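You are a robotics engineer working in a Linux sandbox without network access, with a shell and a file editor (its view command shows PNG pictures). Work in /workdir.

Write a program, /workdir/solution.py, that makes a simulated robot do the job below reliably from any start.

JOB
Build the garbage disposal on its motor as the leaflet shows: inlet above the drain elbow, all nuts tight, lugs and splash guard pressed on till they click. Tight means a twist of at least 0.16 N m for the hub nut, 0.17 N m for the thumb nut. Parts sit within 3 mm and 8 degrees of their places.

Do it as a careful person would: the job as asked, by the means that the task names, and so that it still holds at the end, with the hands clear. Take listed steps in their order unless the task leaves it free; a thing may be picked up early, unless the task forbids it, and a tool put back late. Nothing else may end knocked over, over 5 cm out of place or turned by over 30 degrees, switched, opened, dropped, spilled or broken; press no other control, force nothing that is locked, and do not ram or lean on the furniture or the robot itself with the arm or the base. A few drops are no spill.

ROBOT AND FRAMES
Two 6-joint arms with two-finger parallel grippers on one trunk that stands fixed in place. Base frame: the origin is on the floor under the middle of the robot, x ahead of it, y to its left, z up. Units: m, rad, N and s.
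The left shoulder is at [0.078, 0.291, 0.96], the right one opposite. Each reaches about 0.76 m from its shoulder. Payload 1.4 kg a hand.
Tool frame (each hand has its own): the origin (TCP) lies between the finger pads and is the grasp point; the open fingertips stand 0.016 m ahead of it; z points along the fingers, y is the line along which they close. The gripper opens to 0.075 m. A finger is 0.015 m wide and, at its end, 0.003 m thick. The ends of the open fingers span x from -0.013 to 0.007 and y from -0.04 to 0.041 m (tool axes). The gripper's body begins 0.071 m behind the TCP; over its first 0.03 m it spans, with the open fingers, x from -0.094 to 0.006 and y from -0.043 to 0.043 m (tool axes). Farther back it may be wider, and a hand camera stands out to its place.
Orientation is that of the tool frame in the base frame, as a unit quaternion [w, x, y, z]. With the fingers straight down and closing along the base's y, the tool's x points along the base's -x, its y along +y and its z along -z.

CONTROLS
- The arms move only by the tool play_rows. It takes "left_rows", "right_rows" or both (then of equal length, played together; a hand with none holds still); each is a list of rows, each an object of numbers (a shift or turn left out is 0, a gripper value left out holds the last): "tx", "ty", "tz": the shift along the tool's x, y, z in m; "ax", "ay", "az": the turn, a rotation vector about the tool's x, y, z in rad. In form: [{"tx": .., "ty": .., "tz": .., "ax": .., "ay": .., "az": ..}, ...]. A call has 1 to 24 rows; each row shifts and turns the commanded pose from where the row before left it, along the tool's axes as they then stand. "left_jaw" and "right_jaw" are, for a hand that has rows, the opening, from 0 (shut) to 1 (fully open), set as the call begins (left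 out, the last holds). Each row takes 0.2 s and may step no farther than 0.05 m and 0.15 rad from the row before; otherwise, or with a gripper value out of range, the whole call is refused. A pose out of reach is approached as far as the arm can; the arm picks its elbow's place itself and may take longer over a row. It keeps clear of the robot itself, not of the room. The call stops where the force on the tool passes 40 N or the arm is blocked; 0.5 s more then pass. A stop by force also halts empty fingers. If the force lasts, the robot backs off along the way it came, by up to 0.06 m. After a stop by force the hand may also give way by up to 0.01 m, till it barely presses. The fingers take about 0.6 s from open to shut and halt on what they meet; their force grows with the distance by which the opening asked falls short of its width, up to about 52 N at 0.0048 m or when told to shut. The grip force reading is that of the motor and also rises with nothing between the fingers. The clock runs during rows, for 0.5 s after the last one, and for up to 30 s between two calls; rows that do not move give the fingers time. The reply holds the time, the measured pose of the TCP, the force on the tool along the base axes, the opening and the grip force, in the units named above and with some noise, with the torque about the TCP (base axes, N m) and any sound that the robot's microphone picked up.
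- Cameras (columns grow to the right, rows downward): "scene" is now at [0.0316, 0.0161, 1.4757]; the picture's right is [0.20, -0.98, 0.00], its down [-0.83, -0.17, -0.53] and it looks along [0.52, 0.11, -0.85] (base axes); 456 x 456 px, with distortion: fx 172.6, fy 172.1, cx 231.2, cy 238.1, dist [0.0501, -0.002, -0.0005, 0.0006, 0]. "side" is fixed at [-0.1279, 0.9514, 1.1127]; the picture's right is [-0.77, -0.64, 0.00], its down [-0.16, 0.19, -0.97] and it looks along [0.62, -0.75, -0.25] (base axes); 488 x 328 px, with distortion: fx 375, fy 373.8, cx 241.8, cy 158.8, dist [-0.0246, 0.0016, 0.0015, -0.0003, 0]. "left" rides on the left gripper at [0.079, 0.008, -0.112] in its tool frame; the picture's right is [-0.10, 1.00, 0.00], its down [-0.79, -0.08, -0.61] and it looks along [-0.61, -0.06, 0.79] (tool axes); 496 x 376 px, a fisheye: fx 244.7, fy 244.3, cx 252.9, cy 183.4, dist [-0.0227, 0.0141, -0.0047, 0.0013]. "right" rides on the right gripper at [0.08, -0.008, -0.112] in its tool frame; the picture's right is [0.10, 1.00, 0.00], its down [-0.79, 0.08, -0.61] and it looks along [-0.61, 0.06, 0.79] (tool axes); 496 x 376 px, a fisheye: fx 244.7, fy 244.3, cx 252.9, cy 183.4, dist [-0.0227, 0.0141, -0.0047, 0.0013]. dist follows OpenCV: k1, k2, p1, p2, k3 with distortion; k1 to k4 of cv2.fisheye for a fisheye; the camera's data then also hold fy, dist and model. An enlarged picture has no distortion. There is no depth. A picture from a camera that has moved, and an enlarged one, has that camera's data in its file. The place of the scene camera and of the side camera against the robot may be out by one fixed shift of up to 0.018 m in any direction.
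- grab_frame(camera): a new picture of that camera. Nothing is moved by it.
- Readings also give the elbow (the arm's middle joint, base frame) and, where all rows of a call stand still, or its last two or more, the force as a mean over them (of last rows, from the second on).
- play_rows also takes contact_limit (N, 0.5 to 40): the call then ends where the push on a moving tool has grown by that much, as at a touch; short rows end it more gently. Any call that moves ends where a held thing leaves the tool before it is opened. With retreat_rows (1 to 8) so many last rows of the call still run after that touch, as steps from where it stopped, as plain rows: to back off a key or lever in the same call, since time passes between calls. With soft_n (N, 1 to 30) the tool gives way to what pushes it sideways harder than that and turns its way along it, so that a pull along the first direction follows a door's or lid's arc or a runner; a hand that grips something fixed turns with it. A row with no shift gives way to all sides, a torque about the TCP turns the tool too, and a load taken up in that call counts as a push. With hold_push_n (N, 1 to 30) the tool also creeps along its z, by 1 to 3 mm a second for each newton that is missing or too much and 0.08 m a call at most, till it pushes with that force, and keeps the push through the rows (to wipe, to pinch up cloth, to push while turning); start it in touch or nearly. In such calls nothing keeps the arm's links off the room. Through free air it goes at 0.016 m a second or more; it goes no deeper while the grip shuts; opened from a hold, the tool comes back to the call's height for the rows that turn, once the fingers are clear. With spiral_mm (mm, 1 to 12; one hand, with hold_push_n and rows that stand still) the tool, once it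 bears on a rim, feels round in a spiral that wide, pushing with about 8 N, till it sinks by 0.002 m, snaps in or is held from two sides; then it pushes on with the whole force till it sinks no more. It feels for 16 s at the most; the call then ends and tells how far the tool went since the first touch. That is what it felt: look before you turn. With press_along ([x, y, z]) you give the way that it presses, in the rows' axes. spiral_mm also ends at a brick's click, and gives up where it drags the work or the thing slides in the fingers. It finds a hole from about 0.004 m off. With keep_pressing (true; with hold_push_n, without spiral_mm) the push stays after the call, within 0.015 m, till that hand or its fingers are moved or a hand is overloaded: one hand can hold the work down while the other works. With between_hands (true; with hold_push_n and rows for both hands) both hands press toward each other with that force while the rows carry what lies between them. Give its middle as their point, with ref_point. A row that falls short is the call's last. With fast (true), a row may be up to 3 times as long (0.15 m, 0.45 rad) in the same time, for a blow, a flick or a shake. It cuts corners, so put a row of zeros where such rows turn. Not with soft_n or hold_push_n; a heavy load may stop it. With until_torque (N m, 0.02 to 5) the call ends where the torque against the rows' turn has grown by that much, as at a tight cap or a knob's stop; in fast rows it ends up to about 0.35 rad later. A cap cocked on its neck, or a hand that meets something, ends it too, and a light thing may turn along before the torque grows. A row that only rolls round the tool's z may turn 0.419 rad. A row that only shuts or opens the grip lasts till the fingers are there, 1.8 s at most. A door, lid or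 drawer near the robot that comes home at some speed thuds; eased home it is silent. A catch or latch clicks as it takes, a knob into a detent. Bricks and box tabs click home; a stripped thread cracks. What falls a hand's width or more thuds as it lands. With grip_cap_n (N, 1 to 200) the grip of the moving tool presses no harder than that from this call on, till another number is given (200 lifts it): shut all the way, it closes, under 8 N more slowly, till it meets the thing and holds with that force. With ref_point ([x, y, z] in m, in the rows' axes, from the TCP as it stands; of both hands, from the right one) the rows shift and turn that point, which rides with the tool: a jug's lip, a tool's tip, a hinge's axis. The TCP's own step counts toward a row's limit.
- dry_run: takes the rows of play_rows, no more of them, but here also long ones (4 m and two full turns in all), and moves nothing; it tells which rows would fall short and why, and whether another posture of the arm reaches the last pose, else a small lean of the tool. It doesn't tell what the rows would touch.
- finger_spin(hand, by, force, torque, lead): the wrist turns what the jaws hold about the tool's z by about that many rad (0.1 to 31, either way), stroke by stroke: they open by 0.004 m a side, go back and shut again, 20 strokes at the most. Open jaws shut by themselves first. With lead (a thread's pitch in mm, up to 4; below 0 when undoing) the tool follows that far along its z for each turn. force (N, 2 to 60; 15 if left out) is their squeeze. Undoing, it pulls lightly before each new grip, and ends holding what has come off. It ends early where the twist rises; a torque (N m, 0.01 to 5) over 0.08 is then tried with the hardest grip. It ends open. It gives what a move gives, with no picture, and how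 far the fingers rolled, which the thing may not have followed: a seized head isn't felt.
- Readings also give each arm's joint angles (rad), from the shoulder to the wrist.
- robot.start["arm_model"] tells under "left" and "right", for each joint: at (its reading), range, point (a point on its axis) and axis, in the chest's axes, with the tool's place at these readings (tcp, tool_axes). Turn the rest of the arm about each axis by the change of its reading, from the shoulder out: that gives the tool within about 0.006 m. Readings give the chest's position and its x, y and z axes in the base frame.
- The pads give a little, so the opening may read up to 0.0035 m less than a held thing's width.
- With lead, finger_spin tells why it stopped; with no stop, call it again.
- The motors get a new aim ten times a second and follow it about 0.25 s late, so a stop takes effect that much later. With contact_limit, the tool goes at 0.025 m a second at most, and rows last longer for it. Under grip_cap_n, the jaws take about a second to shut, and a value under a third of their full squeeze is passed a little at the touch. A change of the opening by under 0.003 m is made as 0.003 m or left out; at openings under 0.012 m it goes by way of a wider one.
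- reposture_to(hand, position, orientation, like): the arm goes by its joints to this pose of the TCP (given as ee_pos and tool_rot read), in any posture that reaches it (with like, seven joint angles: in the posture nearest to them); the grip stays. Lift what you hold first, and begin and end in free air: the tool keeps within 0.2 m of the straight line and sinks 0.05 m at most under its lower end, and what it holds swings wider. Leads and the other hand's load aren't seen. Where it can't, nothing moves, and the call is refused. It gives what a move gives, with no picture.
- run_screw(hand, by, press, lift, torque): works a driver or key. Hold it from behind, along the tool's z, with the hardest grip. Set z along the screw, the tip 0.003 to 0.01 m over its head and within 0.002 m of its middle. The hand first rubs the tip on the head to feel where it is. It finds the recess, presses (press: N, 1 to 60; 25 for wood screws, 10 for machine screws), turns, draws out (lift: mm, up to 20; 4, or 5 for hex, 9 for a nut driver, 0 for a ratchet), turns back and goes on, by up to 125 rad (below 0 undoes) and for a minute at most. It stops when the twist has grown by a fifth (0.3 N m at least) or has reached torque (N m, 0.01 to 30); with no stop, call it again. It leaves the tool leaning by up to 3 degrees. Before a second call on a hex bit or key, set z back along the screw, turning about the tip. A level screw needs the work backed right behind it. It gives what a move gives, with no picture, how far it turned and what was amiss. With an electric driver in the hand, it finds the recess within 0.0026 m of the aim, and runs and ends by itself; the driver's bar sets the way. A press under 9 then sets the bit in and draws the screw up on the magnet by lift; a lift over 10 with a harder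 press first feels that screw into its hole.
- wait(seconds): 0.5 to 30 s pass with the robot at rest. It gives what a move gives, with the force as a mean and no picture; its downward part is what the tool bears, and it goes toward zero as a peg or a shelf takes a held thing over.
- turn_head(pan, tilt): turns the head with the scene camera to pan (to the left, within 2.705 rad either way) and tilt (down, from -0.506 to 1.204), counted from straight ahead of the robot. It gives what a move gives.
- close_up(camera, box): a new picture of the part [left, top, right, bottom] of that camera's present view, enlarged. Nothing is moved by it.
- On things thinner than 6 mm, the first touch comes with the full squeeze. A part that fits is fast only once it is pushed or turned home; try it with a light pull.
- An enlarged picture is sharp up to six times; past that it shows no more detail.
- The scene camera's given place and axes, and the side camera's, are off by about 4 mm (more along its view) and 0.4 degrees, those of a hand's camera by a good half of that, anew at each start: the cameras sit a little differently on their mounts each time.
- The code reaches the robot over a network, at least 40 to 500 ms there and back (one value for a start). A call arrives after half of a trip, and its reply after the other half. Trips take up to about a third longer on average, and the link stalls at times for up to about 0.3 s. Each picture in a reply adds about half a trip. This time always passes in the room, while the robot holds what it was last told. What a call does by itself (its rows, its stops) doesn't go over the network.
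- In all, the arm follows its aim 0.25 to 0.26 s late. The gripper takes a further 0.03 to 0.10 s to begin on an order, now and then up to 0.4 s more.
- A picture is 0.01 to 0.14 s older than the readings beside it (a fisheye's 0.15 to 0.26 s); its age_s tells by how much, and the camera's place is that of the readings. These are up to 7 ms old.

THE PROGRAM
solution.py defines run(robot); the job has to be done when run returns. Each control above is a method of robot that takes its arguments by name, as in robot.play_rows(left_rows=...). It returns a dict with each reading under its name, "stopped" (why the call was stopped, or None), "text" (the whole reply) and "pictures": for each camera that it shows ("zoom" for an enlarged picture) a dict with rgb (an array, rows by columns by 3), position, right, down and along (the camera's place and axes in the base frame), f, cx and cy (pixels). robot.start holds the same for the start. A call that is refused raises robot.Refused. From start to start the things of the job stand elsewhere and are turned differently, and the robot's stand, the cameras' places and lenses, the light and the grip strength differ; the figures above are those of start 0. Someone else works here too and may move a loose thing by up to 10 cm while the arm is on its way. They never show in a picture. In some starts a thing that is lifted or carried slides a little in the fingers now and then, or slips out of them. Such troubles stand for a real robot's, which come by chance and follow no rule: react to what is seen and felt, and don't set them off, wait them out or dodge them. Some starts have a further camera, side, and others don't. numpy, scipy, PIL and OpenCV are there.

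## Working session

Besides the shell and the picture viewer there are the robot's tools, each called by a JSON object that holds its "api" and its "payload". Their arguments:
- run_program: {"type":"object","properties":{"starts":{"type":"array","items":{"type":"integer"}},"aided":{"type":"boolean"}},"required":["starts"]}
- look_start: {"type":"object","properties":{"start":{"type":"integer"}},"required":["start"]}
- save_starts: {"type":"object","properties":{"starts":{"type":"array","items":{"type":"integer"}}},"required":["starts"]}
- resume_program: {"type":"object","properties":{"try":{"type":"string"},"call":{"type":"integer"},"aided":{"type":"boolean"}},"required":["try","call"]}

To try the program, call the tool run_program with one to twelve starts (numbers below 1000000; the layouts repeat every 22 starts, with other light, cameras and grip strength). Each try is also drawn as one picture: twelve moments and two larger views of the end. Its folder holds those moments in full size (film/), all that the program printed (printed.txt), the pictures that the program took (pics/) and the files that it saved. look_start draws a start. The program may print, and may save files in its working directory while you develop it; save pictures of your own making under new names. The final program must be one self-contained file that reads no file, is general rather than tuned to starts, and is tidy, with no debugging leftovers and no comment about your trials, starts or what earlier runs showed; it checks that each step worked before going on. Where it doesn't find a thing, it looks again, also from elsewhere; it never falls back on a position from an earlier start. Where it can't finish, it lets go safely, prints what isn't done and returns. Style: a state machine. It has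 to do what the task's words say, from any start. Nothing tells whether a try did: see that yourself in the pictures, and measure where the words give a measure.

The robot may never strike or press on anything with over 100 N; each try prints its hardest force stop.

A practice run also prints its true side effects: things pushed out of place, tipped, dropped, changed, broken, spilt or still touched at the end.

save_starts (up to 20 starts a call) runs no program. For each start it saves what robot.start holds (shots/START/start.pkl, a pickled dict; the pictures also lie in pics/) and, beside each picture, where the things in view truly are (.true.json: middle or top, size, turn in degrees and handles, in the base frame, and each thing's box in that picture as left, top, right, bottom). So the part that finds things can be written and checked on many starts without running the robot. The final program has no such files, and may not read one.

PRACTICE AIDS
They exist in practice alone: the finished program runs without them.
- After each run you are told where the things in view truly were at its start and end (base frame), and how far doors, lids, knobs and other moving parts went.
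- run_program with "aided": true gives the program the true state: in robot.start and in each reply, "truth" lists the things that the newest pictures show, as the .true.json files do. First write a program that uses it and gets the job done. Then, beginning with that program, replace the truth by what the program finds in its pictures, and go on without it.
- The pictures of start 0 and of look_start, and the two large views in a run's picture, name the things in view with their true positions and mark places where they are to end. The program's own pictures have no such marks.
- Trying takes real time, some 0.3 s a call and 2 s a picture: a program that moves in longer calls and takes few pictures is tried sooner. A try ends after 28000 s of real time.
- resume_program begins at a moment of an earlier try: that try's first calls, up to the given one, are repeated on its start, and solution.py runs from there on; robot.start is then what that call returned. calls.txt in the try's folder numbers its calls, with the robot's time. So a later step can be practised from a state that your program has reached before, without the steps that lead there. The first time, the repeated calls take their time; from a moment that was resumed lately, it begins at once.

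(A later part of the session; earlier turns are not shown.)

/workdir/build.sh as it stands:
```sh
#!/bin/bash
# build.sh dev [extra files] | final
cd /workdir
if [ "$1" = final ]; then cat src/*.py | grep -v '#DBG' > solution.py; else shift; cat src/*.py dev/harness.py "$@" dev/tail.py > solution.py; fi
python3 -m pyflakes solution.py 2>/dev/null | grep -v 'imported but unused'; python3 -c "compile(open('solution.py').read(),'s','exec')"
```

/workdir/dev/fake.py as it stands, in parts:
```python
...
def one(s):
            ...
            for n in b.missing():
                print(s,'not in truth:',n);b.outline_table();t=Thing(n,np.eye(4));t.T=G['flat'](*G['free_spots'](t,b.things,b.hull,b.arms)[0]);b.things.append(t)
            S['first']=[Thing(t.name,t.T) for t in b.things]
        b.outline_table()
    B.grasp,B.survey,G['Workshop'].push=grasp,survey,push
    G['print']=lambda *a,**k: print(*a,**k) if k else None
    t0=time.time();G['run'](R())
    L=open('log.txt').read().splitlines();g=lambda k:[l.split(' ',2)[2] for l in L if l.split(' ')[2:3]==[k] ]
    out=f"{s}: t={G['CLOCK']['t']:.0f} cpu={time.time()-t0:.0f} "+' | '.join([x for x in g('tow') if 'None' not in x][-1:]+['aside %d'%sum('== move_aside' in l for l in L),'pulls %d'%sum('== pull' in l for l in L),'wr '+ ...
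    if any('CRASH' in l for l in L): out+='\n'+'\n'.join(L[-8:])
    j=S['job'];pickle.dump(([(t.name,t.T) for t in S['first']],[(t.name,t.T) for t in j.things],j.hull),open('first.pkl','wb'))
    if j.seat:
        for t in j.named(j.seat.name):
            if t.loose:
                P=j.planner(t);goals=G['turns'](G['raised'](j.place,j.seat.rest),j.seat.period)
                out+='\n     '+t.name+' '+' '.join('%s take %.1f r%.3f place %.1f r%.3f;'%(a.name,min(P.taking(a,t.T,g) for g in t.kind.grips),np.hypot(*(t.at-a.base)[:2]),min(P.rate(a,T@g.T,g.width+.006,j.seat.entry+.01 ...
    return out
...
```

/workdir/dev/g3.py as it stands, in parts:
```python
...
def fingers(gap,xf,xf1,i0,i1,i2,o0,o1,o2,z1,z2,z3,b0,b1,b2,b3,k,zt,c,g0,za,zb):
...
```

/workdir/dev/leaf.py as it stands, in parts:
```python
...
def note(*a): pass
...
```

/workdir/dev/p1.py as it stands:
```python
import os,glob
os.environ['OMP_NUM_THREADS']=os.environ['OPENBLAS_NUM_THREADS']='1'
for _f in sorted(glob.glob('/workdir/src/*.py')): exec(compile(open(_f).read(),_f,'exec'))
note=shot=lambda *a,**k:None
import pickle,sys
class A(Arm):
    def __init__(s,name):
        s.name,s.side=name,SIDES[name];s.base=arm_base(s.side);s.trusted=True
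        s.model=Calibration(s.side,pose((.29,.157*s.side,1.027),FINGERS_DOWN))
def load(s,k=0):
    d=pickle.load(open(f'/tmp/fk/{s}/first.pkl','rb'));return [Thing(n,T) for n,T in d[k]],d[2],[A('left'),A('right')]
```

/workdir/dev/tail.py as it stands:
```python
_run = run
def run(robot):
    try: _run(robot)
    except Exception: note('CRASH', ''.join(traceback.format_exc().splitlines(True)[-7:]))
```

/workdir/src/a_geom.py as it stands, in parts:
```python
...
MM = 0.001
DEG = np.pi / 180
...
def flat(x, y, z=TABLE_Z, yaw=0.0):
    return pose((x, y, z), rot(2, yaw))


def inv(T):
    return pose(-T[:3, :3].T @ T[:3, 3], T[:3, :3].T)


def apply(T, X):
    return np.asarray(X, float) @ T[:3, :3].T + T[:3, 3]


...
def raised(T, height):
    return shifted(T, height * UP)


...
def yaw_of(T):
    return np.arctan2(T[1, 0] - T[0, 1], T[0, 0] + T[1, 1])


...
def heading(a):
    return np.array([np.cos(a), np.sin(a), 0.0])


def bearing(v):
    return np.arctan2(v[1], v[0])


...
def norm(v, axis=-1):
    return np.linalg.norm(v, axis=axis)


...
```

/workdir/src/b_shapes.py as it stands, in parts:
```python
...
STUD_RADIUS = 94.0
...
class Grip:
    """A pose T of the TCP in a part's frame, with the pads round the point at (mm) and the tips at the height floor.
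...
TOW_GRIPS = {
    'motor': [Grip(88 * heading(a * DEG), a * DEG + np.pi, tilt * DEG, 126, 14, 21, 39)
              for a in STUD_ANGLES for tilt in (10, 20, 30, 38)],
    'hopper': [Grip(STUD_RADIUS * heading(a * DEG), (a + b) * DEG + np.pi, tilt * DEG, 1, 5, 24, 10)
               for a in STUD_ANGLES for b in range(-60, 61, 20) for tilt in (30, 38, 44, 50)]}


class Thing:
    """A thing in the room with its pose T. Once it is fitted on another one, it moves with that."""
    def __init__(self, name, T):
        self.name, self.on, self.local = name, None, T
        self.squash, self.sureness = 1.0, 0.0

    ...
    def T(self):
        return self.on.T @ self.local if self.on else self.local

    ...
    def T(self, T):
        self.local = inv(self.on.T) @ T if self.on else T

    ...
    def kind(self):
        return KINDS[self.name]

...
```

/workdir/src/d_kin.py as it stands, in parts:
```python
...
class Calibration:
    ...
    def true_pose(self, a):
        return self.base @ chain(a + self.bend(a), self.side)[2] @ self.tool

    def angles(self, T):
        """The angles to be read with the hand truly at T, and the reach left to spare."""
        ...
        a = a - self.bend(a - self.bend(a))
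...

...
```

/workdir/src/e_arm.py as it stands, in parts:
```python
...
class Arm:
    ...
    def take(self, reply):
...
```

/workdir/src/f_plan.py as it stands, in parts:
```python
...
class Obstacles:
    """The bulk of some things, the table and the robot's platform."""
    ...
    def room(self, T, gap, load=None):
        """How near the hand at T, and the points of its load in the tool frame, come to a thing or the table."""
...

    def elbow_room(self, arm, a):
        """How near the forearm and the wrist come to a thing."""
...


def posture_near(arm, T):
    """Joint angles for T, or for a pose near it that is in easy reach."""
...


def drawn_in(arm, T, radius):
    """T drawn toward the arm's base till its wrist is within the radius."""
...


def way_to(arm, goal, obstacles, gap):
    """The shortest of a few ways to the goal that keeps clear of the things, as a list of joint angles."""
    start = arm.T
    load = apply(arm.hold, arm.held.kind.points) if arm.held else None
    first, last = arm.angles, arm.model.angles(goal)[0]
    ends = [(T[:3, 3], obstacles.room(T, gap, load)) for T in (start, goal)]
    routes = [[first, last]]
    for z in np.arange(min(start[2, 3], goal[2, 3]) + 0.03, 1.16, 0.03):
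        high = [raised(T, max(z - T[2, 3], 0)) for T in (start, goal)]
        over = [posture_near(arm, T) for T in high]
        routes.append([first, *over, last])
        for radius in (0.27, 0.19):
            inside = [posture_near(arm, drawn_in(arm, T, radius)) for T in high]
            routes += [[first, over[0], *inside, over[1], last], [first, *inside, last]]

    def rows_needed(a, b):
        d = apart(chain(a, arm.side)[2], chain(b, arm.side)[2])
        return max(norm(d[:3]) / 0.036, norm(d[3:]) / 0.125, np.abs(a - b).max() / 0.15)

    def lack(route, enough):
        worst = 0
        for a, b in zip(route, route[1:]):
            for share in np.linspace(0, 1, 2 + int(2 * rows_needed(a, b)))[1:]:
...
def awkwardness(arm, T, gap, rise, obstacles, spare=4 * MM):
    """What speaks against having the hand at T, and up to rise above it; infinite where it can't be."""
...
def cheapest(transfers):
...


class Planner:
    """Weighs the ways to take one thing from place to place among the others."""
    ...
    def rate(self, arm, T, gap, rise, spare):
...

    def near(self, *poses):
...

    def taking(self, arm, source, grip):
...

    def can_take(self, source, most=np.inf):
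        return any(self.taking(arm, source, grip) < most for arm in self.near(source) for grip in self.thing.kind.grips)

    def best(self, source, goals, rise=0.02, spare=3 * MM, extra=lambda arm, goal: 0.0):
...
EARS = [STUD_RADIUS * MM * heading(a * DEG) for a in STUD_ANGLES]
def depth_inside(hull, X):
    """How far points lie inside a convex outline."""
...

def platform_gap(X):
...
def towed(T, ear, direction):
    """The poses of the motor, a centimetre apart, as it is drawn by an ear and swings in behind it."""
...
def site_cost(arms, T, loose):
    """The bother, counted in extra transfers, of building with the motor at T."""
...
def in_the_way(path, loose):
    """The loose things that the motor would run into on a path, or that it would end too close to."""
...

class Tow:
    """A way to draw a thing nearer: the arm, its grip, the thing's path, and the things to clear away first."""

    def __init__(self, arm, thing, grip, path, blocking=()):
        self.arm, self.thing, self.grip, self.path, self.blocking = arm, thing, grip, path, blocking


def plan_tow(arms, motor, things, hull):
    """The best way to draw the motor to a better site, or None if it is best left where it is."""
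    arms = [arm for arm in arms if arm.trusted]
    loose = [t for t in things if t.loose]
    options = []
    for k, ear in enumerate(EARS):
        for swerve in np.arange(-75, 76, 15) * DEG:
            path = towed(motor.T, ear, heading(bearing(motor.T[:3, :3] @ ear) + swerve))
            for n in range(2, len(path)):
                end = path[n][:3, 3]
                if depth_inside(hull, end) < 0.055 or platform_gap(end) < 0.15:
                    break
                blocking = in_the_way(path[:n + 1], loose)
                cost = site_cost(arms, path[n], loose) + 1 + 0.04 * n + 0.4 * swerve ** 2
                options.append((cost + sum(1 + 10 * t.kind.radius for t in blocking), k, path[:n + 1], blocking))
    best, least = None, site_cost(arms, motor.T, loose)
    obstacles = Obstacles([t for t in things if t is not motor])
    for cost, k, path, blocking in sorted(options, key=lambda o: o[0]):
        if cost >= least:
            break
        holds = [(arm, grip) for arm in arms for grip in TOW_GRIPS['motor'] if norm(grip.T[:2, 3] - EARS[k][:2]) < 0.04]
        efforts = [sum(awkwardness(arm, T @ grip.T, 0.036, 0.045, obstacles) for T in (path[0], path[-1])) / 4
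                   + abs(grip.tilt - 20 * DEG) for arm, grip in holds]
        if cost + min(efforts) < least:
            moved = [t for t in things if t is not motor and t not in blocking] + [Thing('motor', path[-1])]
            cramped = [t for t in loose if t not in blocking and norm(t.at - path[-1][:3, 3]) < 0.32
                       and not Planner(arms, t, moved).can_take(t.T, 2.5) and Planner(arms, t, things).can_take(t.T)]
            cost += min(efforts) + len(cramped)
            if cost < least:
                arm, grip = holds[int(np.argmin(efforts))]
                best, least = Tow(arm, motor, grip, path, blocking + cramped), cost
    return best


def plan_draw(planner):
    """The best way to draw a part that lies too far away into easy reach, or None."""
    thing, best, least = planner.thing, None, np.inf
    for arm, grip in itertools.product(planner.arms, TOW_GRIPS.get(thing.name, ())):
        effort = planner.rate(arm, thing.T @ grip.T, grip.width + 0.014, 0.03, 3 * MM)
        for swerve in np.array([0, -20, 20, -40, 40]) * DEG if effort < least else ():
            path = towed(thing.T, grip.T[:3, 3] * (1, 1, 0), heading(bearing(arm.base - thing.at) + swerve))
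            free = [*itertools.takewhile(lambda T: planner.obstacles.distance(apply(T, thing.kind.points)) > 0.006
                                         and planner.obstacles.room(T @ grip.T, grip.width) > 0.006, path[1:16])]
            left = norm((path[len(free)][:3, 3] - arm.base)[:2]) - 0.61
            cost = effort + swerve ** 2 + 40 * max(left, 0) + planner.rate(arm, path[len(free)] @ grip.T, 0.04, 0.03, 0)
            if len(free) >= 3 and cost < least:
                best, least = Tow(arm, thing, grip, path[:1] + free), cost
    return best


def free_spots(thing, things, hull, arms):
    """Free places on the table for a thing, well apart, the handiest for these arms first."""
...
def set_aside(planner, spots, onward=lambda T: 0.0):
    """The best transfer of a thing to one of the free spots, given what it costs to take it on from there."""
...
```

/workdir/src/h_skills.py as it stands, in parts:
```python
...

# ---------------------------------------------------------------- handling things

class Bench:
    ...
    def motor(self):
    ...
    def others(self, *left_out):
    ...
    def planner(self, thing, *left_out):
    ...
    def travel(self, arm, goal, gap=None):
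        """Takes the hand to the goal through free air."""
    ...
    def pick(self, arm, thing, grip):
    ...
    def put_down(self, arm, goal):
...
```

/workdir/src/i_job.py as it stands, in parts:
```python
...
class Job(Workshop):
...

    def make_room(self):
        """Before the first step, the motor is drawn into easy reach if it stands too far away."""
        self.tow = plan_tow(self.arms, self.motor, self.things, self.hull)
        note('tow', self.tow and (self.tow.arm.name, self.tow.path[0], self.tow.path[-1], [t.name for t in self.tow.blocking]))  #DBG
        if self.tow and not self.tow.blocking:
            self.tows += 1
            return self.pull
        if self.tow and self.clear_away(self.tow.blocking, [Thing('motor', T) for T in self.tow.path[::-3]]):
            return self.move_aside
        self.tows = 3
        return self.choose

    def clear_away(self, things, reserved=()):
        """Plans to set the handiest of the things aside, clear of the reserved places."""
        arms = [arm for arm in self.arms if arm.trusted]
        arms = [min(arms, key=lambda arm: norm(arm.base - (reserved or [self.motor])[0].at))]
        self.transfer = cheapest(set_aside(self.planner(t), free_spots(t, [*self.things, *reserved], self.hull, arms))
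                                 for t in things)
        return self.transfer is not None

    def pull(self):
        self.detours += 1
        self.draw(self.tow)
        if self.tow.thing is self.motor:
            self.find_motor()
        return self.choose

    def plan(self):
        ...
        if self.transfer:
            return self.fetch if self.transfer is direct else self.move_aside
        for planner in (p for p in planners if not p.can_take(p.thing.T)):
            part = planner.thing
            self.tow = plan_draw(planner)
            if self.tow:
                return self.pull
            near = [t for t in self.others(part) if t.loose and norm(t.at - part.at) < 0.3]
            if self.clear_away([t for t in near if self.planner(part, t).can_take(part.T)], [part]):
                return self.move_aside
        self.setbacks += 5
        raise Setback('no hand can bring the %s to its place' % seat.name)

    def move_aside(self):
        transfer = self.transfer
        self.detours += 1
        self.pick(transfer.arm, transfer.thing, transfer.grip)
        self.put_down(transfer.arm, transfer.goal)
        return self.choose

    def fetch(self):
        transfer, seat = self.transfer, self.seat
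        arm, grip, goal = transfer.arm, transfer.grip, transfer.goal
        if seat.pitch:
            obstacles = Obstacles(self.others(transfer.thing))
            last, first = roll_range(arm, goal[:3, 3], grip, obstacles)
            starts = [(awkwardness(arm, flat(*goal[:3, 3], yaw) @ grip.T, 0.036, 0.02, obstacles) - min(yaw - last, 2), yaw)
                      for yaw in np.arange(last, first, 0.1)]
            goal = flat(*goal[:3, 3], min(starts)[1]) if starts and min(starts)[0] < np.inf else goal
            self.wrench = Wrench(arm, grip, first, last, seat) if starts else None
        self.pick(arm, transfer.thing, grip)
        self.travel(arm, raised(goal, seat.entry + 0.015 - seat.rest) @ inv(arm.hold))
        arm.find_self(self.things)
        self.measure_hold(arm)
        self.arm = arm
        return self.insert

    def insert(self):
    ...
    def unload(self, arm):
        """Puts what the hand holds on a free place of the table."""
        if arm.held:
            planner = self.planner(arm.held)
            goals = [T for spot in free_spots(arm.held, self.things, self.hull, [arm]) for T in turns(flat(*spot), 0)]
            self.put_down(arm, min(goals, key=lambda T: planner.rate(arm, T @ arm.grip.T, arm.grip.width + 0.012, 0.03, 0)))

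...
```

```bash
cd /workdir; python3 - <<'E'
p='src/b_shapes.py';s=open(p).read()
s=s.replace('''              for a in STUD_ANGLES for tilt in (10, 20, 30, 38)],
''','''              for a in STUD_ANGLES for tilt in (10, 20, 30, 38)]
    + [Grip(STUD_RADIUS * heading(a * DEG), (a + b) * DEG + np.pi, tilt * DEG, 141, 8, 18, 24)
       for a in STUD_ANGLES for b in (-65, -45, -25, 25, 45, 65) for tilt in (20, 32, 44)],
''')
open(p,'w').write(s)
p='src/f_plan.py';s=open(p).read()
old=s[s.index("class Tow:"):s.index("def plan_draw")]
new='''class Tow:
    """A way to draw a thing nearer: the arm, its grip, the thing's path, and the things to clear away first."""

    def __init__(self, arm, thing, grip, path, blocking=()):
        self.arm, self.thing, self.grip, self.path, self.blocking = arm, thing, grip, path, blocking


def grown(T, part):
    """What stands on the site T by the time that a part is due."""
    late = part.name in ('thumb nut', 'mounting ring', 'splash guard', 'stopper')
    return [Thing('motor', T)] + [Thing('hopper', raised(T, 0.149))] * late


def hemmed_in(arms, T, parts, rest):
    """Those of the parts that the disposal, standing at T, would make hard to take."""
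    def ease(part, things):
        return Planner(arms, part, things).ease(part.T, 2.0)

    return [t for t in parts if norm(t.at - T[:3, 3]) < 0.34 and ease(t, rest + grown(T, t)) > max(4, ease(t, rest) + 1)]


def plan_tow(arms, motor, things, hull):
    """The best site for the motor, with the way to draw it there (with no arm, if it is best left where it is)."""
    arms = [arm for arm in arms if arm.trusted]
    loose, rest = [t for t in things if t.loose], [t for t in things if t is not motor and not t.on]
    now = {t: Planner(arms, t, things).ease(t.T, 2.0) for t in loose}
    options = [(site_cost(arms, motor.T, loose), None, [motor.T], [])]
    for ear in EARS:
        for swerve in np.arange(-75, 76, 15) * DEG:
            path = towed(motor.T, ear, heading(bearing(motor.T[:3, :3] @ ear) + swerve))
            for n in range(2, len(path)):
                end = path[n][:3, 3]
                if depth_inside(hull, end) < 0.055 or platform_gap(end) < 0.15:
                    break
                blocking = in_the_way(path[:n + 1], loose)
                cost = site_cost(arms, path[n], loose) + 1 + 0.04 * n + 0.4 * swerve ** 2
                cost += sum(1 + 10 * t.kind.radius + min(now[t], 40) / 4 for t in blocking)
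                options.append((cost, ear, path[:n + 1], blocking))
    best, least = None, np.inf
    for cost, ear, path, blocking in sorted(options, key=lambda o: o[0]):
        if cost >= least:
            break
        arm = grip = None
        if ear is not None:
            obstacles = Obstacles([t for t in rest if t not in blocking])
            effort, arm, grip = min(
                ((sum(awkwardness(arm, T @ grip.T, 0.036, 0.045, obstacles) for T in (path[0], path[-1])) / 4
                  + abs(grip.tilt - 20 * DEG) + (grip.floor > 0.14) / 2 + grip.blame, arm, grip)
                 for arm in arms for grip in TOW_GRIPS['motor'] if norm(grip.T[:2, 3] - ear[:2]) < 0.04),
                key=lambda hold: hold[0])
            cost += effort
        if cost < least:
            staying = [t for t in rest if t not in blocking]
            hemmed = hemmed_in(arms, path[-1], [t for t in staying if t.loose], staying)
            cost += sum(1 + min(now[t], 30) / 3 for t in hemmed)
            if cost < least:
                best, least = Tow(arm, motor, grip, path, blocking + [t for t in hemmed if now[t] < 4]), cost
    return best


'''
s=s.replace(old,new)
s=s.replace('''    def can_take(self, source, most=np.inf):
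        return any(self.taking(arm, source, grip) < most for arm in self.near(source) for grip in self.thing.kind.grips)
''','''    def ease(self, source, enough=0.0):
        """The least that speaks against taking the thing from a pose, or the first value found below enough."""
        least = np.inf
        for arm in sorted(self.near(source), key=lambda arm: norm(arm.base - source[:3, 3])):
            for grip in self.thing.kind.grips:
                least = min(least, self.taking(arm, source, grip))
                if least < enough:
                    return least
        return least

    def can_take(self, source):
        return self.ease(source, np.inf) < np.inf
''')
s=s.replace("planner.obstacles.room(T @ grip.T, grip.width) > 0.006","planner.obstacles.room(T @ grip.T, grip.width) > 0.004")
open(p,'w').write(s)
p='src/i_job.py';s=open(p).read()
old=s[s.index("    def make_room(self):"):s.index("    def pull(self):")]
new='''    def make_room(self):
        """Draws the motor into easy reach if it stands too far away, and clears its site of parts in the way."""
        tow = self.tow = plan_tow(self.arms, self.motor, self.things, self.hull)
        note('tow', tow.arm and tow.arm.name, tow.grip and round(tow.grip.floor / MM), tow.path[0], tow.path[-1], [t.name for t in tow.blocking])  #DBG
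        if tow.blocking and self.clear_away(tow.blocking, tow.path[-1], [Thing('motor', T) for T in tow.path[::-3]]):
            return self.move_aside
        if tow.arm and not in_the_way(tow.path, tow.blocking):
            self.tows += 1
            return self.pull
        self.tows = 3
        return self.choose

    def clear_away(self, things, site, reserved):
        """Plans to set the handiest of the things aside, clear of the reserved places and handy to the site."""
        arms = [min((arm for arm in self.arms if arm.trusted), key=lambda arm: norm(arm.base - site[:3, 3]))]

        def transfer(thing):
            later = Planner(arms, thing, self.others(self.motor) + grown(site, thing))
            return set_aside(self.planner(thing), free_spots(thing, self.things + reserved, self.hull, arms),
                             lambda T: min(later.ease(T), 20))

        self.transfer = cheapest(map(transfer, things))
        return self.transfer is not None

'''
s=s.replace(old,new)
s=s.replace("if self.planner(part, t).can_take(part.T)], [part]):","if self.planner(part, t).can_take(part.T)], self.motor.T, [part]):")
open(p,'w').write(s)
E
sed -i "s/for x in g('tow') if 'None' not in x\]\[-1:\]/for x in g('tow') if 'None' not in x or '[]' not in x][-1:]/" dev/fake.py
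./build.sh dev; time python3 dev/fake.py all
```

```text
0: t=1031 cpu=16 tow left 126 (560 64 y-5) (392.4 52.9 y6) [] | aside 4 | pulls 1 | wr r3.14 l3.5 l3.5 r3 | seal 4.98 left 50 5 True | END []
1: t=973 cpu=15 tow left 126 (545 100 y-90) (388.4 39.2 y-101) [] | aside 2 | pulls 1 | wr l3.14 r2.6 l3.5 r3.5 | END []
2: t=140 cpu=32 tow left 126 (493.4 423.4 y-68) (445.6 374.1 y-74) [] | aside 0 | pulls 3 | wr  | SETBACK no clear way for the left arm | END ['seal', 'turnta
     seal left take 0.8 r0.612 place 2.9 r0.404; right take inf r1.006 place inf r0.773;
3: t=999 cpu=17 tow left 126 (609.7 75.2 y20) (415.2 38.6 y8) [] | aside 2 | pulls 2 | wr l3.14 l3.4 r3.5 r2.6 | lug 6.04 left -12 6 True | hopper None None | END []
4: t=1017 cpu=14 tow left 126 (588.8 71 y-94) (346.9 148 y-148) [] | aside 2 | pulls 1 | wr l3.14 l3.5 l3.5 l3.5 | END []
5: t=995 cpu=13 tow left 126 (631.3 210.5 y13) (403.4 113.3 y26) [] | aside 2 | pulls 1 | wr l3.14 l3.5 r3.5 l1.5 | END []
6: t=1013 cpu=19 tow left 141 (660 179.2 y176) (440.1 317 y-144) [] | aside 4 | pulls 2 | wr l3.14 l3.5 l2.4 l3.5 | lug 5.32 left 8 5.3 True | hopper None None | mounting ring None right 30 4.2 False | splash guard None right 15 3.4 False | END []
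7: t=1066 cpu=18 tow right 126 (545 150 y-90) (402 -18.8 y-65) [] | aside 3 | pulls 1 | wr r3.14 r0.8 l3.5 r3.5 | lug 6.86 right 30 6.9 True | END []
8: t=1001 cpu=14 tow right 126 (585.7 85.5 y167) (387.6 -63.3 y154) [] | aside 2 | pulls 1 | wr r3.14 r3.5 r3.2 l3.5 | lug 5.03 left -12 5 True | SETBACK no clear way for the right arm | END []
9: t=1023 cpu=15 tow left 126 (402.4 6.6 y146) (376.4 87.8 y170) [] | aside 2 | pulls 2 | wr l3.14 r3.5 l2.6 l3.5 | lug 4.79 left 30 4.8 True | lug 4.62 right 30 4.6 True | END []
10: t=1027 cpu=18 tow left 126 (535 97 y-90) (383.2 88.6 y-123) [] | aside 4 | pulls 1 | wr l3.14 r3 l3.5 r3.4 | hopper None left 30 2.2 False | END []
11: t=1048 cpu=24 tow left 126 (478.7 263 y-47) (472.9 243.9 y-47) [] | aside 2 | pulls 3 | wr l3.14 l0.9 l3.5 l3.4 | lug 5.71 left 15 5.7 True | mounting ring None right 22 4.3 False | END []
12: t=996 cpu=19 tow left 126 (557.5 206.1 y98) (442.2 345.8 y62) [] | aside 3 | pulls 1 | wr l3.14 l3.5 l3.5 l1.4 | lug 5.39 left 8 5.4 True | mounting ring None right 15 4.3 False | splash guard None right 15 3.4 False | END []
13: t=306 cpu=12 tow left 141 (627.8 93.1 y170) (423.5 253.1 y-150) ['hopper'] | aside 1 | pulls 0 | wr l0 | lug 9.3 left 50 9.3 True | SETBACK no clear way for the left arm | SETBACK no hand has room to turn the hub nut | END ['hub nut', 'gri
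14: t=849 cpu=17 aside 0 | pulls 0 | wr l3.14 l2.6 l3.5 l3.5 | lug 5.11 left 8 5.1 True | lug 4.78 left 15 4.8 True | END []
15: t=834 cpu=13 aside 0 | pulls 0 | wr l3.14 l3.5 l3.5 l3.5 | lug 5.61 left 8 5.6 True | END []
16: t=989 cpu=20 tow right 126 (571.4 30 y-92) (383.9 -33.4 y-104) [] | aside 4 | pulls 1 | wr r3.14 r3.4 l3.5 r3.5 | lug 5.1 left 50 5.1 True | END []
17: t=981 cpu=14 aside 3 | pulls 1 | wr r3.14 r2.2 r0.9 r3.5 | lug 5.99 right 15 6 True | gasket None left 50 7.4 False | hopper None None | hopper None right 30 2.3 False | stopper None right -12 2.4 False | END []
18: t=926 cpu=15 tow right 126 (491 -149 y-90) (455.6 -165.4 y-94) [] | aside 1 | pulls 1 | wr r3.14 r2.4 r3 r3.5 | lug 8.21 right 50 8.2 True | hopper None left 22 2.4 False | END []
19: t=1081 cpu=20 tow left 126 (588.4 90 y-92) (417 89.8 y-127) [] | aside 5 | pulls 2 | wr l3.14 r2 l3.5 l3.5 | lug None right -12 10.4 False | hopper None None | END []
20: t=1076 cpu=17 tow right 126 (557.6 83 y-88) (412.6 20.1 y-99) [] | aside 4 | pulls 1 | wr l3.14 r1.2 l3.5 l3.5 | lug 8.31 left 38 7.8 False | lug 8.77 left 44 8.1 False | END []
21: t=906 cpu=15 aside 1 | pulls 0 | wr r3.14 r3 r1.1 r3.5 | lug 6.54 right 8 6.5 True | gasket None left 38 7 False | END []
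real	3m14.733s
user	6m15.125s
sys	0m5.722s
```

```bash
cd /workdir; for s in 2 8 13; do echo "--- $s"; grep -B4 -m2 'no clear' /tmp/fk/$s/log.txt | cut -c1-150; done; python3 dev/fkplot.py 2,8,13,11
```

```text
--- 2
69 120 sight seal 0.8 300 [0.0 0.0 0.0 | 0.0 0.0 0.0]
70 122    arrive [0.0 0.0 0.0 | -0.0 -0.0 0.0]
71 124 at grasp [0.0 0.0 -0.0 | -0.0 0.0 0.0]
72 126 gap 0.027
73 127 SETBACK no clear way for the left arm
73 127 == recover seal real 5 cpu 6
74 129 SETBACK no clear way for the left arm
--- 8
94 150 sight turntable 0.8 300 [0.0 0.0 0.0 | 0.0 0.0 0.0]
95 153    arrive [0.0 -0.0 -0.0 | 0.0 0.0 -0.0]
96 155 at grasp [0.0 -0.0 0.0 | -0.0 0.0 -0.0]
97 156 gap 0.025
98 158 SETBACK no clear way for the right arm
--- 13
37 67 sight seal 0.8 300 [0.0 0.0 0.0 | 0.0 0.0 0.0]
38 70    arrive [0.0 0.0 -0.0 | 0.0 -0.0 0.0]
39 71 at grasp [-0.0 -0.0 0.0 | 0.0 0.0 -0.0]
40 73 gap 0.027
41 75 SETBACK no clear way for the left arm
--
55 102 sight seal 0.8 300 [0.0 0.0 0.0 | 0.0 0.0 0.0]
56 105    arrive [-0.0 -0.0 -0.0 | 0.0 0.0 -0.0]
57 107 at grasp [-0.0 -0.0 -0.0 | 0.0 0.0 -0.0]
58 108 gap 0.027
59 110 SETBACK no clear way for the left arm
```

View /workdir/view/a.png

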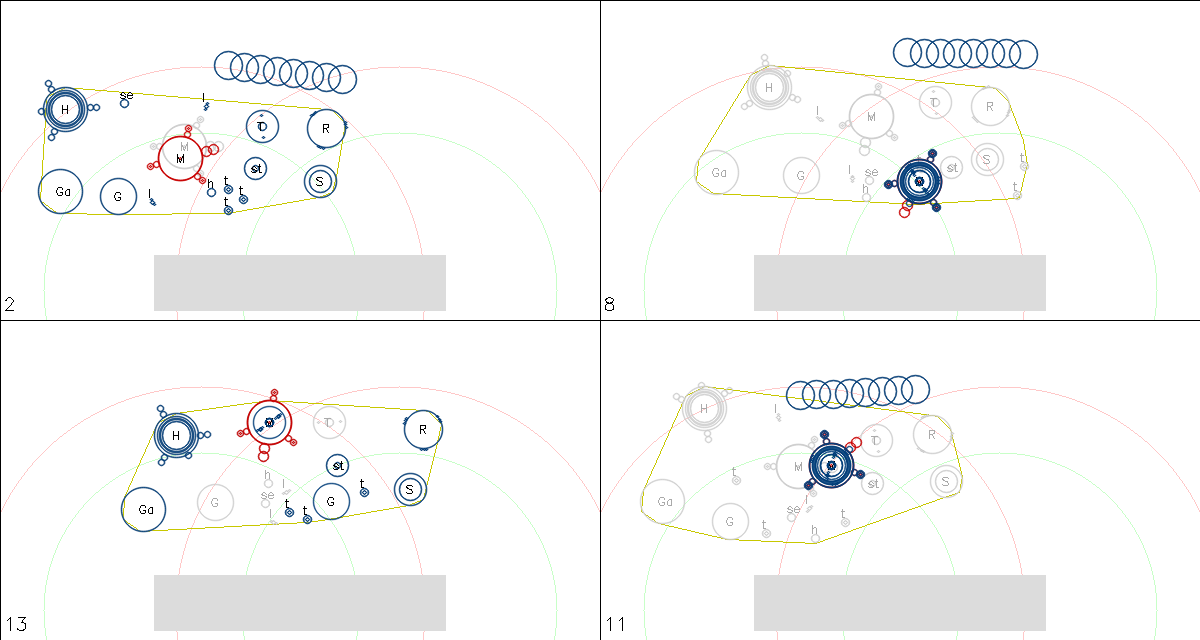

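```bash
cd /workdir; cat > /tmp/x_way.py <<'E'
_w=way_to
def way_to(arm,goal,obstacles,gap):
    try: return _w(arm,goal,obstacles,gap)
    except Setback:
        pickle.dump((arm.name,arm.angles,arm.hold,arm.held and arm.held.name,goal,obstacles.tubes,gap),open('/tmp/way_%s.pkl'%os.path.basename(os.getcwd()),'wb'));raise SystemError
E
./build.sh dev /tmp/x_way.py; python3 dev/fake.py 2,8,13 >/dev/null; cat > /tmp/q.py <<'E'
import sys;sys.path.insert(0,'/workdir/dev')
from p1 import *
np.set_printoptions(precision=2,suppress=True)
for s in (2,8,13):
    n,a,hold,held,goal,tubes,gap=pickle.load(open(f'/tmp/way_{s}.pkl','rb'));arm=A(n);arm.angles=a;arm.hold=hold;arm.held=Thing(held,np.eye(4));O=Obstacles([]);O.tubes=tubes
    load=apply(hold,arm.held.kind.points);b=arm.model.angles(goal)[0]
    print(s,a,b,arm.T[:3,3],goal[:3,3],[(round(O.room(arm.model.true_pose(x),gap,load),3),round(O.elbow_room(arm,x),3)) for x in(a,b)])
    for z in (1.0,1.1):
        over=[posture_near(arm,raised(T,max(z-T[2,3],0))) for T in (arm.T,goal)]
        for p,q in zip([a]+over,over+[b]):
            print('  ',q,[(round(1e3*O.room(arm.model.true_pose(x),gap,load)),round(1e3*O.elbow_room(arm,x))) for x in np.linspace(p,q,9)])
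E
python3 /tmp/q.py
```

```text
2 [ 0.37  1.08 -0.51 -1.24  0.07  0.09] [ 0.17  1.21 -1.33  0.79 -0.05 -3.08] [0.62 0.53 0.78] [0.47 0.36 0.94] [(np.float64(0.012), 0.035), (np.float64(0.007), 0.035)]
   [ 0.37  0.91 -1.   -0.57  0.07  0.09] [(12, 35), (14, 35), (16, 35), (29, 35), (40, 35), (40, 35), (40, 35), (40, 35), (40, 35)]
   [ 0.17  0.94 -1.   -0.07 -0.05 -2.02] [(40, 35), (40, 35), (40, 35), (40, 35), (40, 35), (40, 35), (40, 35), (40, 35), (40, 35)]
   [ 0.17  1.21 -1.33  0.79 -0.05 -3.08] [(40, 35), (40, 35), (36, 35), (24, 35), (21, 35), (21, 35), (2, 35), (2, 35), (7, 35)]
   [ 0.37  0.76 -1.   -0.42  0.07  0.09] [(12, 35), (14, 35), (22, 35), (39, 35), (40, 35), (40, 35), (40, 35), (40, 35), (40, 35)]
   [ 0.17  0.79 -1.   -0.07 -0.05 -2.02] [(40, 35), (40, 35), (40, 35), (40, 35), (40, 35), (40, 35), (40, 35), (40, 35), (40, 35)]
   [ 0.17  1.21 -1.33  0.79 -0.05 -3.08] [(40, 35), (40, 35), (40, 35), (40, 35), (40, 35), (32, 35), (12, 35), (8, 35), (7, 35)]
8 [ 0.36  1.03 -0.42 -1.26 -0.14 -0.19] [ 0.64  0.09  0.42 -1.17 -0.03 -0.04] [ 0.62 -0.11  0.79] [ 0.38 -0.06  0.94] [(np.float64(0.014), 0.035), (np.float64(0.02), 0.035)]
   [ 0.36  0.9  -1.   -0.55 -0.14 -0.19] [(14, 35), (2, 35), (-2, 35), (2, 35), (13, 35), (35, 35), (40, 35), (40, 35), (40, 35)]
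   [ 0.64  0.05  0.21 -0.93 -0.03 -0.04] [(40, 35), (40, 35), (40, 35), (40, 35), (40, 35), (40, 35), (40, 35), (40, 35), (40, 35)]
   [ 0.64  0.09  0.42 -1.17 -0.03 -0.04] [(40, 35), (40, 35), (40, 35), (40, 35), (40, 35), (40, 35), (34, 35), (27, 35), (20, 35)]
   [ 0.36  0.75 -1.   -0.4  -0.14 -0.19] [(14, 35), (1, 35), (-1, 35), (11, 35), (40, 35), (40, 35), (40, 35), (40, 35), (40, 35)]
   [ 0.64  0.12 -0.27 -0.52 -0.03 -0.04] [(40, 35), (40, 35), (40, 35), (40, 35), (40, 35), (40, 35), (40, 35), (40, 35), (40, 35)]
   [ 0.64  0.09  0.42 -1.17 -0.03 -0.04] [(40, 35), (40, 35), (40, 35), (40, 35), (40, 35), (40, 35), (40, 35), (39, 35), (20, 35)]
13 [-0.5   0.35  0.94 -2.06 -0.11 -0.12] [-0.29  1.32 -1.33  0.74 -0.26 -2.86] [0.38 0.11 0.78] [0.64 0.09 0.94] [(np.float64(0.029), 0.035), (np.float64(0.008), 0.035)]
   [-0.5  -0.14  0.45 -1.07 -0.11 -0.12] [(29, 35), (40, 35), (40, 35), (40, 35), (40, 35), (40, 35), (40, 35), (40, 35), (40, 35)]
   [-0.29  1.08 -1.   -0.07 -0.26 -2.02] [(40, 35), (40, 35), (40, 35), (40, 35), (40, 35), (40, 35), (38, 35), (14, 35), (4, 35)]
   [-0.29  1.32 -1.33  0.74 -0.26 -2.86] [(4, 35), (6, 35), (3, 35), (10, 35), (17, 35), (16, 35), (8, 35), (12, 35), (8, 35)]
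   [-0.5  -0.09  0.   -0.68 -0.11 -0.12] [(29, 35), (40, 35), (40, 35), (40, 35), (40, 35), (40, 35), (40, 35), (40, 35), (40, 35)]
   [-0.29  0.96 -1.   -0.07 -0.26 -2.02] [(40, 35), (40, 35), (40, 35), (40, 35), (40, 35), (40, 35), (40, 35), (40, 35), (35, 35)]
   [-0.29  1.32 -1.33  0.74 -0.26 -2.86] [(35, 35), (30, 35), (29, 35), (22, 35), (24, 35), (34, 35), (16, 35), (17, 35), (8, 35)]
```

```bash
cd /workdir; python3 - <<'E'
p='src/f_plan.py';s=open(p).read()
old=s[s.index("    routes = [[first, last]]"):s.index("    def rows_needed(a, b):")]
new='''    routes = [[first, last]]
    for z in np.arange(min(start[2, 3], goal[2, 3]) + 0.03, 1.16, 0.03):
        high = [raised(T, max(z - T[2, 3], 0)) for T in (start, goal)]
        insides = [[]] + [[posture_near(arm, drawn_in(arm, T, radius)) for T in high] for radius in (0.27, 0.19)]
        routes += [[first, *inside, last] for inside in insides[1:]]
        routes += [[first, *up, *inside, *down[::-1], last] for inside in insides
                   for up in climbs(arm, start, z) for down in climbs(arm, goal, z)]

'''
s=s.replace(old,new)
s=s.replace('''def way_to(arm''','''def climbs(arm, T, z):
    """Ways from T up to the height z as lists of joint angles: straight up and, at long reach, by the shoulder."""
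    rise, a = max(z - T[2, 3], 0), arm.model.angles(T)[0]
    ways = [[posture_near(arm, raised(T, h)) for h in np.linspace(0, rise, 2 + int(rise / 0.09))[1:]]]
    reach = norm((T[:3, 3] - arm.base)[:2])
    if rise > 0 and reach > 0.45:
        ways.append([a - np.array([0, 1, 0, -0.3, 0, 0]) * rise / (reach - 0.08)])
    return ways


def way_to(arm''')
s=s.replace('''def plan_tow(arms, motor, things, hull):''','''def plan_tow(arms, motor, things, hull, reluctance):''')
s=s.replace("cost = site_cost(arms, path[n], loose) + 1 + 0.04 * n","cost = site_cost(arms, path[n], loose) + reluctance + 0.04 * n")
s=s.replace("cost += sum(1 + 10 * t.kind.radius + min(now[t], 40) / 4 for t in blocking)","cost += sum(1 + 10 * t.kind.radius + now[t] / 4 for t in blocking)")
s=s.replace('''            cost += sum(1 + min(now[t], 30) / 3 for t in hemmed)
            if cost < least:
                best, least = Tow(arm, motor, grip, path, blocking + [t for t in hemmed if now[t] < 4]), cost''','''            cost += sum(1 + min(now[t], 9) + 30 * (then == np.inf == now[t]) for t, then in hemmed.items())
            if cost < least:
                best, least = Tow(arm, motor, grip, path, blocking + [t for t in hemmed if now[t] < 4]), cost''')
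old=s[s.index("def hemmed_in"):s.index("def plan_tow")]
new='''def hemmed_in(arms, T, things):
    """The loose things that the disposal, standing at T, would make hard to take, each with how hard."""
    def ease(part, more=()):
        return Planner(arms, part, [*things, *more]).ease(part.T, 2.0)

    eases = {t: ease(t, grown(T, t)) for t in things if t.loose and norm(t.at - T[:3, 3]) < 0.34}
    return {t: then for t, then in eases.items() if then > 4 and then > ease(t) + 1}


'''
s=s.replace(old,new)
s=s.replace('''            staying = [t for t in rest if t not in blocking]
            hemmed = hemmed_in(arms, path[-1], [t for t in staying if t.loose], staying)
''','''            hemmed = hemmed_in(arms, path[-1], [t for t in rest if t not in blocking])
''')
open(p,'w').write(s)
p='src/i_job.py';s=open(p).read()
s=s.replace("plan_tow(self.arms, self.motor, self.things, self.hull)","plan_tow(self.arms, self.motor, self.things, self.hull, 1 + 3 * self.tows)")
s=s.replace('''        self.pick(transfer.arm, transfer.thing, transfer.grip)
        self.put_down(transfer.arm, transfer.goal)''','''        self.pick(transfer.arm, transfer.thing, transfer.grip)
        self.put_down(transfer.arm, as_held(transfer.arm, transfer.goal))''')
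s=s.replace('''self.travel(arm, raised(goal, seat.entry + 0.015 - seat.rest) @ inv(arm.hold))''','''self.travel(arm, raised(as_held(arm, goal), seat.entry + 0.015 - seat.rest) @ inv(arm.hold))''')
s=s.replace('''            self.put_down(arm, min(goals, key=lambda T: planner.rate(arm, T @ arm.grip.T, arm.grip.width + 0.012, 0.03, 0)))''','''            goal = min(goals, key=lambda T: planner.rate(arm, T @ arm.grip.T, arm.grip.width + 0.012, 0.03, 0))
            self.put_down(arm, as_held(arm, goal))''')
open(p,'w').write(s)
p='src/h_skills.py';s=open(p).read()
s=s.replace('''# ---------------------------------------------------------------- handling things
''','''def as_held(arm, goal):
    """A goal for the held thing, turned by as much as the thing is turned in the fingers."""
    return goal @ flat(0, 0, 0, yaw_of(arm.grip.T @ arm.hold))


# ---------------------------------------------------------------- handling things
''')
open(p,'w').write(s)
E
./build.sh dev; time python3 dev/fake.py 2,6,8,9,11,13,7,20
```

```text
2: t=999 cpu=20 tow left 126 (495.8 328.1 y-91) (469.4 399.4 y-68) [] | aside 2 | pulls 2 | wr l3.14 l0.9 l3.4 l3.5 | lug 5.73 left 15 5.7 True | lug None left 44 8.3 False | hopper None left 50 3.3 False | END []
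6: t=1019 cpu=23 tow left 141 (660 179.2 y176) (440.1 317 y-144) [] | aside 4 | pulls 2 | wr l3.14 l3.5 l2.4 l3.5 | lug 5.32 left 8 5.3 True | hopper None None | mounting ring None right 30 4.2 False | splash guard None right 15 3.4 False | END []
8: t=1002 cpu=20 tow right 126 (585.7 85.5 y167) (387.6 -63.3 y154) [] | aside 2 | pulls 1 | wr r3.14 r3.5 r3.2 l3.5 | lug 5.03 left -12 5 True | SETBACK no clear way for the right arm | END []
9: t=1022 cpu=18 tow left 126 (402.4 6.6 y146) (376.4 87.8 y170) [] | aside 2 | pulls 2 | wr l3.14 r3.5 l2.6 l3.5 | lug 4.79 left 30 4.8 True | lug 4.62 right 30 4.6 True | END []
11: t=975 cpu=23 tow left 126 (495.2 308 y-91) (457.7 244.1 y-60) [] | aside 2 | pulls 1 | wr l3.14 l0.9 l3.5 l3.5 | lug 5.63 left 15 5.6 True | mounting ring None right 22 4.4 False | END []
13: t=217 cpu=10 tow left 141 (627.8 93.1 y170) (423.5 253.1 y-150) ['hopper'] | aside 1 | pulls 0 | wr l0 | lug 9.3 left 50 9.3 True | SETBACK no hand has room to turn the hub nut | END ['hub nut', 'gri
7: t=1066 cpu=20 tow right 126 (545 150 y-90) (402 -18.8 y-65) [] | aside 3 | pulls 1 | wr r3.14 r0.8 l3.5 r3.5 | lug 6.86 right 30 6.9 True | END []
20: t=1070 cpu=16 tow right 126 (557.6 83 y-88) (412.6 20.1 y-99) [] | aside 4 | pulls 1 | wr l3.14 r1.2 l3.5 l3.5 | lug 8.31 left 38 7.8 False | lug 8.77 left 44 8.1 False | END []
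real	1m20.628s
user	2m29.339s
sys	0m2.092s
```

```bash
cd /workdir; python3 - <<'E'
p='src/f_plan.py';s=open(p).read()
s=s.replace("now = {t: Planner(arms, t, things).ease(t.T, 2.0) for t in loose}","now = {t: np.inf if t.stuck else Planner(arms, t, things).ease(t.T, 2.0) for t in loose}")
open(p,'w').write(s)
p='src/b_shapes.py';s=open(p).read()
s=s.replace("self.squash, self.sureness = 1.0, 0.0","self.squash, self.sureness, self.stuck = 1.0, 0.0, False")
open(p,'w').write(s)
p='src/i_job.py';s=open(p).read()
s=s.replace('''        if tow.blocking and self.clear_away(tow.blocking, tow.path[-1], [Thing('motor', T) for T in tow.path[::-3]]):
            return self.move_aside
        if tow.arm and not in_the_way(tow.path, tow.blocking):
            self.tows += 1
            return self.pull
''','''        if tow.blocking:
            if self.clear_away(tow.blocking, tow.path[-1], [Thing('motor', T) for T in tow.path[::-3]]):
                return self.move_aside
            for thing in tow.blocking:
                thing.stuck = True
            return self.make_room
        if tow.arm:
            self.tows += 1
            return self.pull
''')
open(p,'w').write(s)
E
./build.sh dev /tmp/x_way.py; python3 dev/fake.py 8,13 | cut -c1-300; cat > /tmp/q.py <<'E'
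import sys;sys.path.insert(0,'/workdir/dev')
from p1 import *
np.set_printoptions(precision=2,suppress=True)
for s in (8,):
    n,a,hold,held,goal,tubes,gap=pickle.load(open(f'/tmp/way_{s}.pkl','rb'));arm=A(n);arm.angles=a;arm.hold=hold;arm.held=Thing(held,np.eye(4));O=Obstacles([]);O.tubes=tubes
    load=apply(hold,arm.held.kind.points);b=arm.model.angles(goal)[0]
    print(s,a,b,arm.T[:3,3],goal[:3,3],[(round(O.room(arm.model.true_pose(x),gap,load),3),round(O.elbow_room(arm,x),3)) for x in(a,b)])
    for z in (.9,1.0,):
      for w in climbs(arm,arm.T,z):
        print(z)
        for p,q in zip([a]+w,w):
            print('  ',q,[(round(1e3*O.room(arm.model.true_pose(x),gap,load)),round(1e3*O.elbow_room(arm,x))) for x in np.linspace(p,q,9)])
E
python3 /tmp/q.py
```

```text
8: t=158 cpu=5 tow right 126 (585.7 85.5 y167) (387.6 -63.3 y154) [] | aside 2 | pulls 1 | wr 
98 158 CRASH     ~~~~~~~~~~~^^^^^^^^^^^^^^^^^^^^^^^^^^^^^^^^^^^^^^^^^^^^^^^^^^^^^^^^^^^^^^^^^^^^^^^^^^^^^^^^^
  File "/workdir/solution.py", line 1678, in travel
    postures = way_to(arm, goal, Obstacles(self.others(arm.held)), max(gap or 0, arm.gap))
  File "/workdir/solution.py", line 2456, in way_to
    pickle.dump((arm.name,arm.angles,arm.hold,arm.held and arm.held.name,goal,obstacles.tubes,gap),open('/tmp/way_%s.pkl'%os.path.basename(os.getcwd()),'wb'));raise SystemError
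                                                                                                                                                               ^^^^^^^^^^^^^^^^^
SystemError

     turntable left take inf r0.699 place 0.7 r0.486; right take 0.3 r0.600 place 0.7 r0.407;
13: t=1062 cpu=23 tow left 141 (627.8 93.1 y170) (385.2 119.6 y103) [] | aside 6 | pulls 1 | wr l3.14 l3.5 r3.5 l3.5 | END []
8 [ 0.36  1.03 -0.42 -1.26 -0.14 -0.19] [ 0.64  0.09  0.42 -1.17 -0.03 -0.04] [ 0.62 -0.11  0.79] [ 0.38 -0.06  0.94] [(np.float64(0.014), 0.035), (np.float64(0.02), 0.035)]
0.9
   [ 0.36  0.95 -0.5  -1.1  -0.14 -0.19] [(14, 35), (11, 35), (5, 35), (0, 35), (0, 35), (0, 35), (2, 35), (5, 35), (2, 35)]
   [ 0.36  0.92 -0.66 -0.9  -0.14 -0.19] [(2, 35), (-2, 35), (-2, 35), (-1, 35), (6, 35), (6, 35), (7, 35), (13, 35), (19, 35)]
0.9
   [ 0.36  0.81 -0.42 -1.19 -0.14 -0.19] [(14, 35), (7, 35), (1, 35), (1, 35), (0, 35), (2, 35), (2, 35), (8, 35), (11, 35)]
1.0
   [ 0.36  0.94 -0.54 -1.05 -0.14 -0.19] [(14, 35), (11, 35), (2, 35), (0, 35), (0, 35), (4, 35), (4, 35), (-2, 35), (-2, 35)]
   [ 0.36  0.93 -0.8  -0.78 -0.14 -0.19] [(-2, 35), (2, 35), (6, 35), (7, 35), (14, 35), (22, 35), (31, 35), (39, 35), (40, 35)]
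   [ 0.36  0.9  -1.   -0.55 -0.14 -0.19] [(40, 35), (40, 35), (40, 35), (40, 35), (40, 35), (40, 35), (40, 35), (40, 35), (40, 35)]
1.0
   [ 0.36  0.62 -0.42 -1.13 -0.14 -0.19] [(14, 35), (1, 35), (0, 35), (2, 35), (10, 35), (24, 35), (40, 35), (40, 35), (40, 35)]
```

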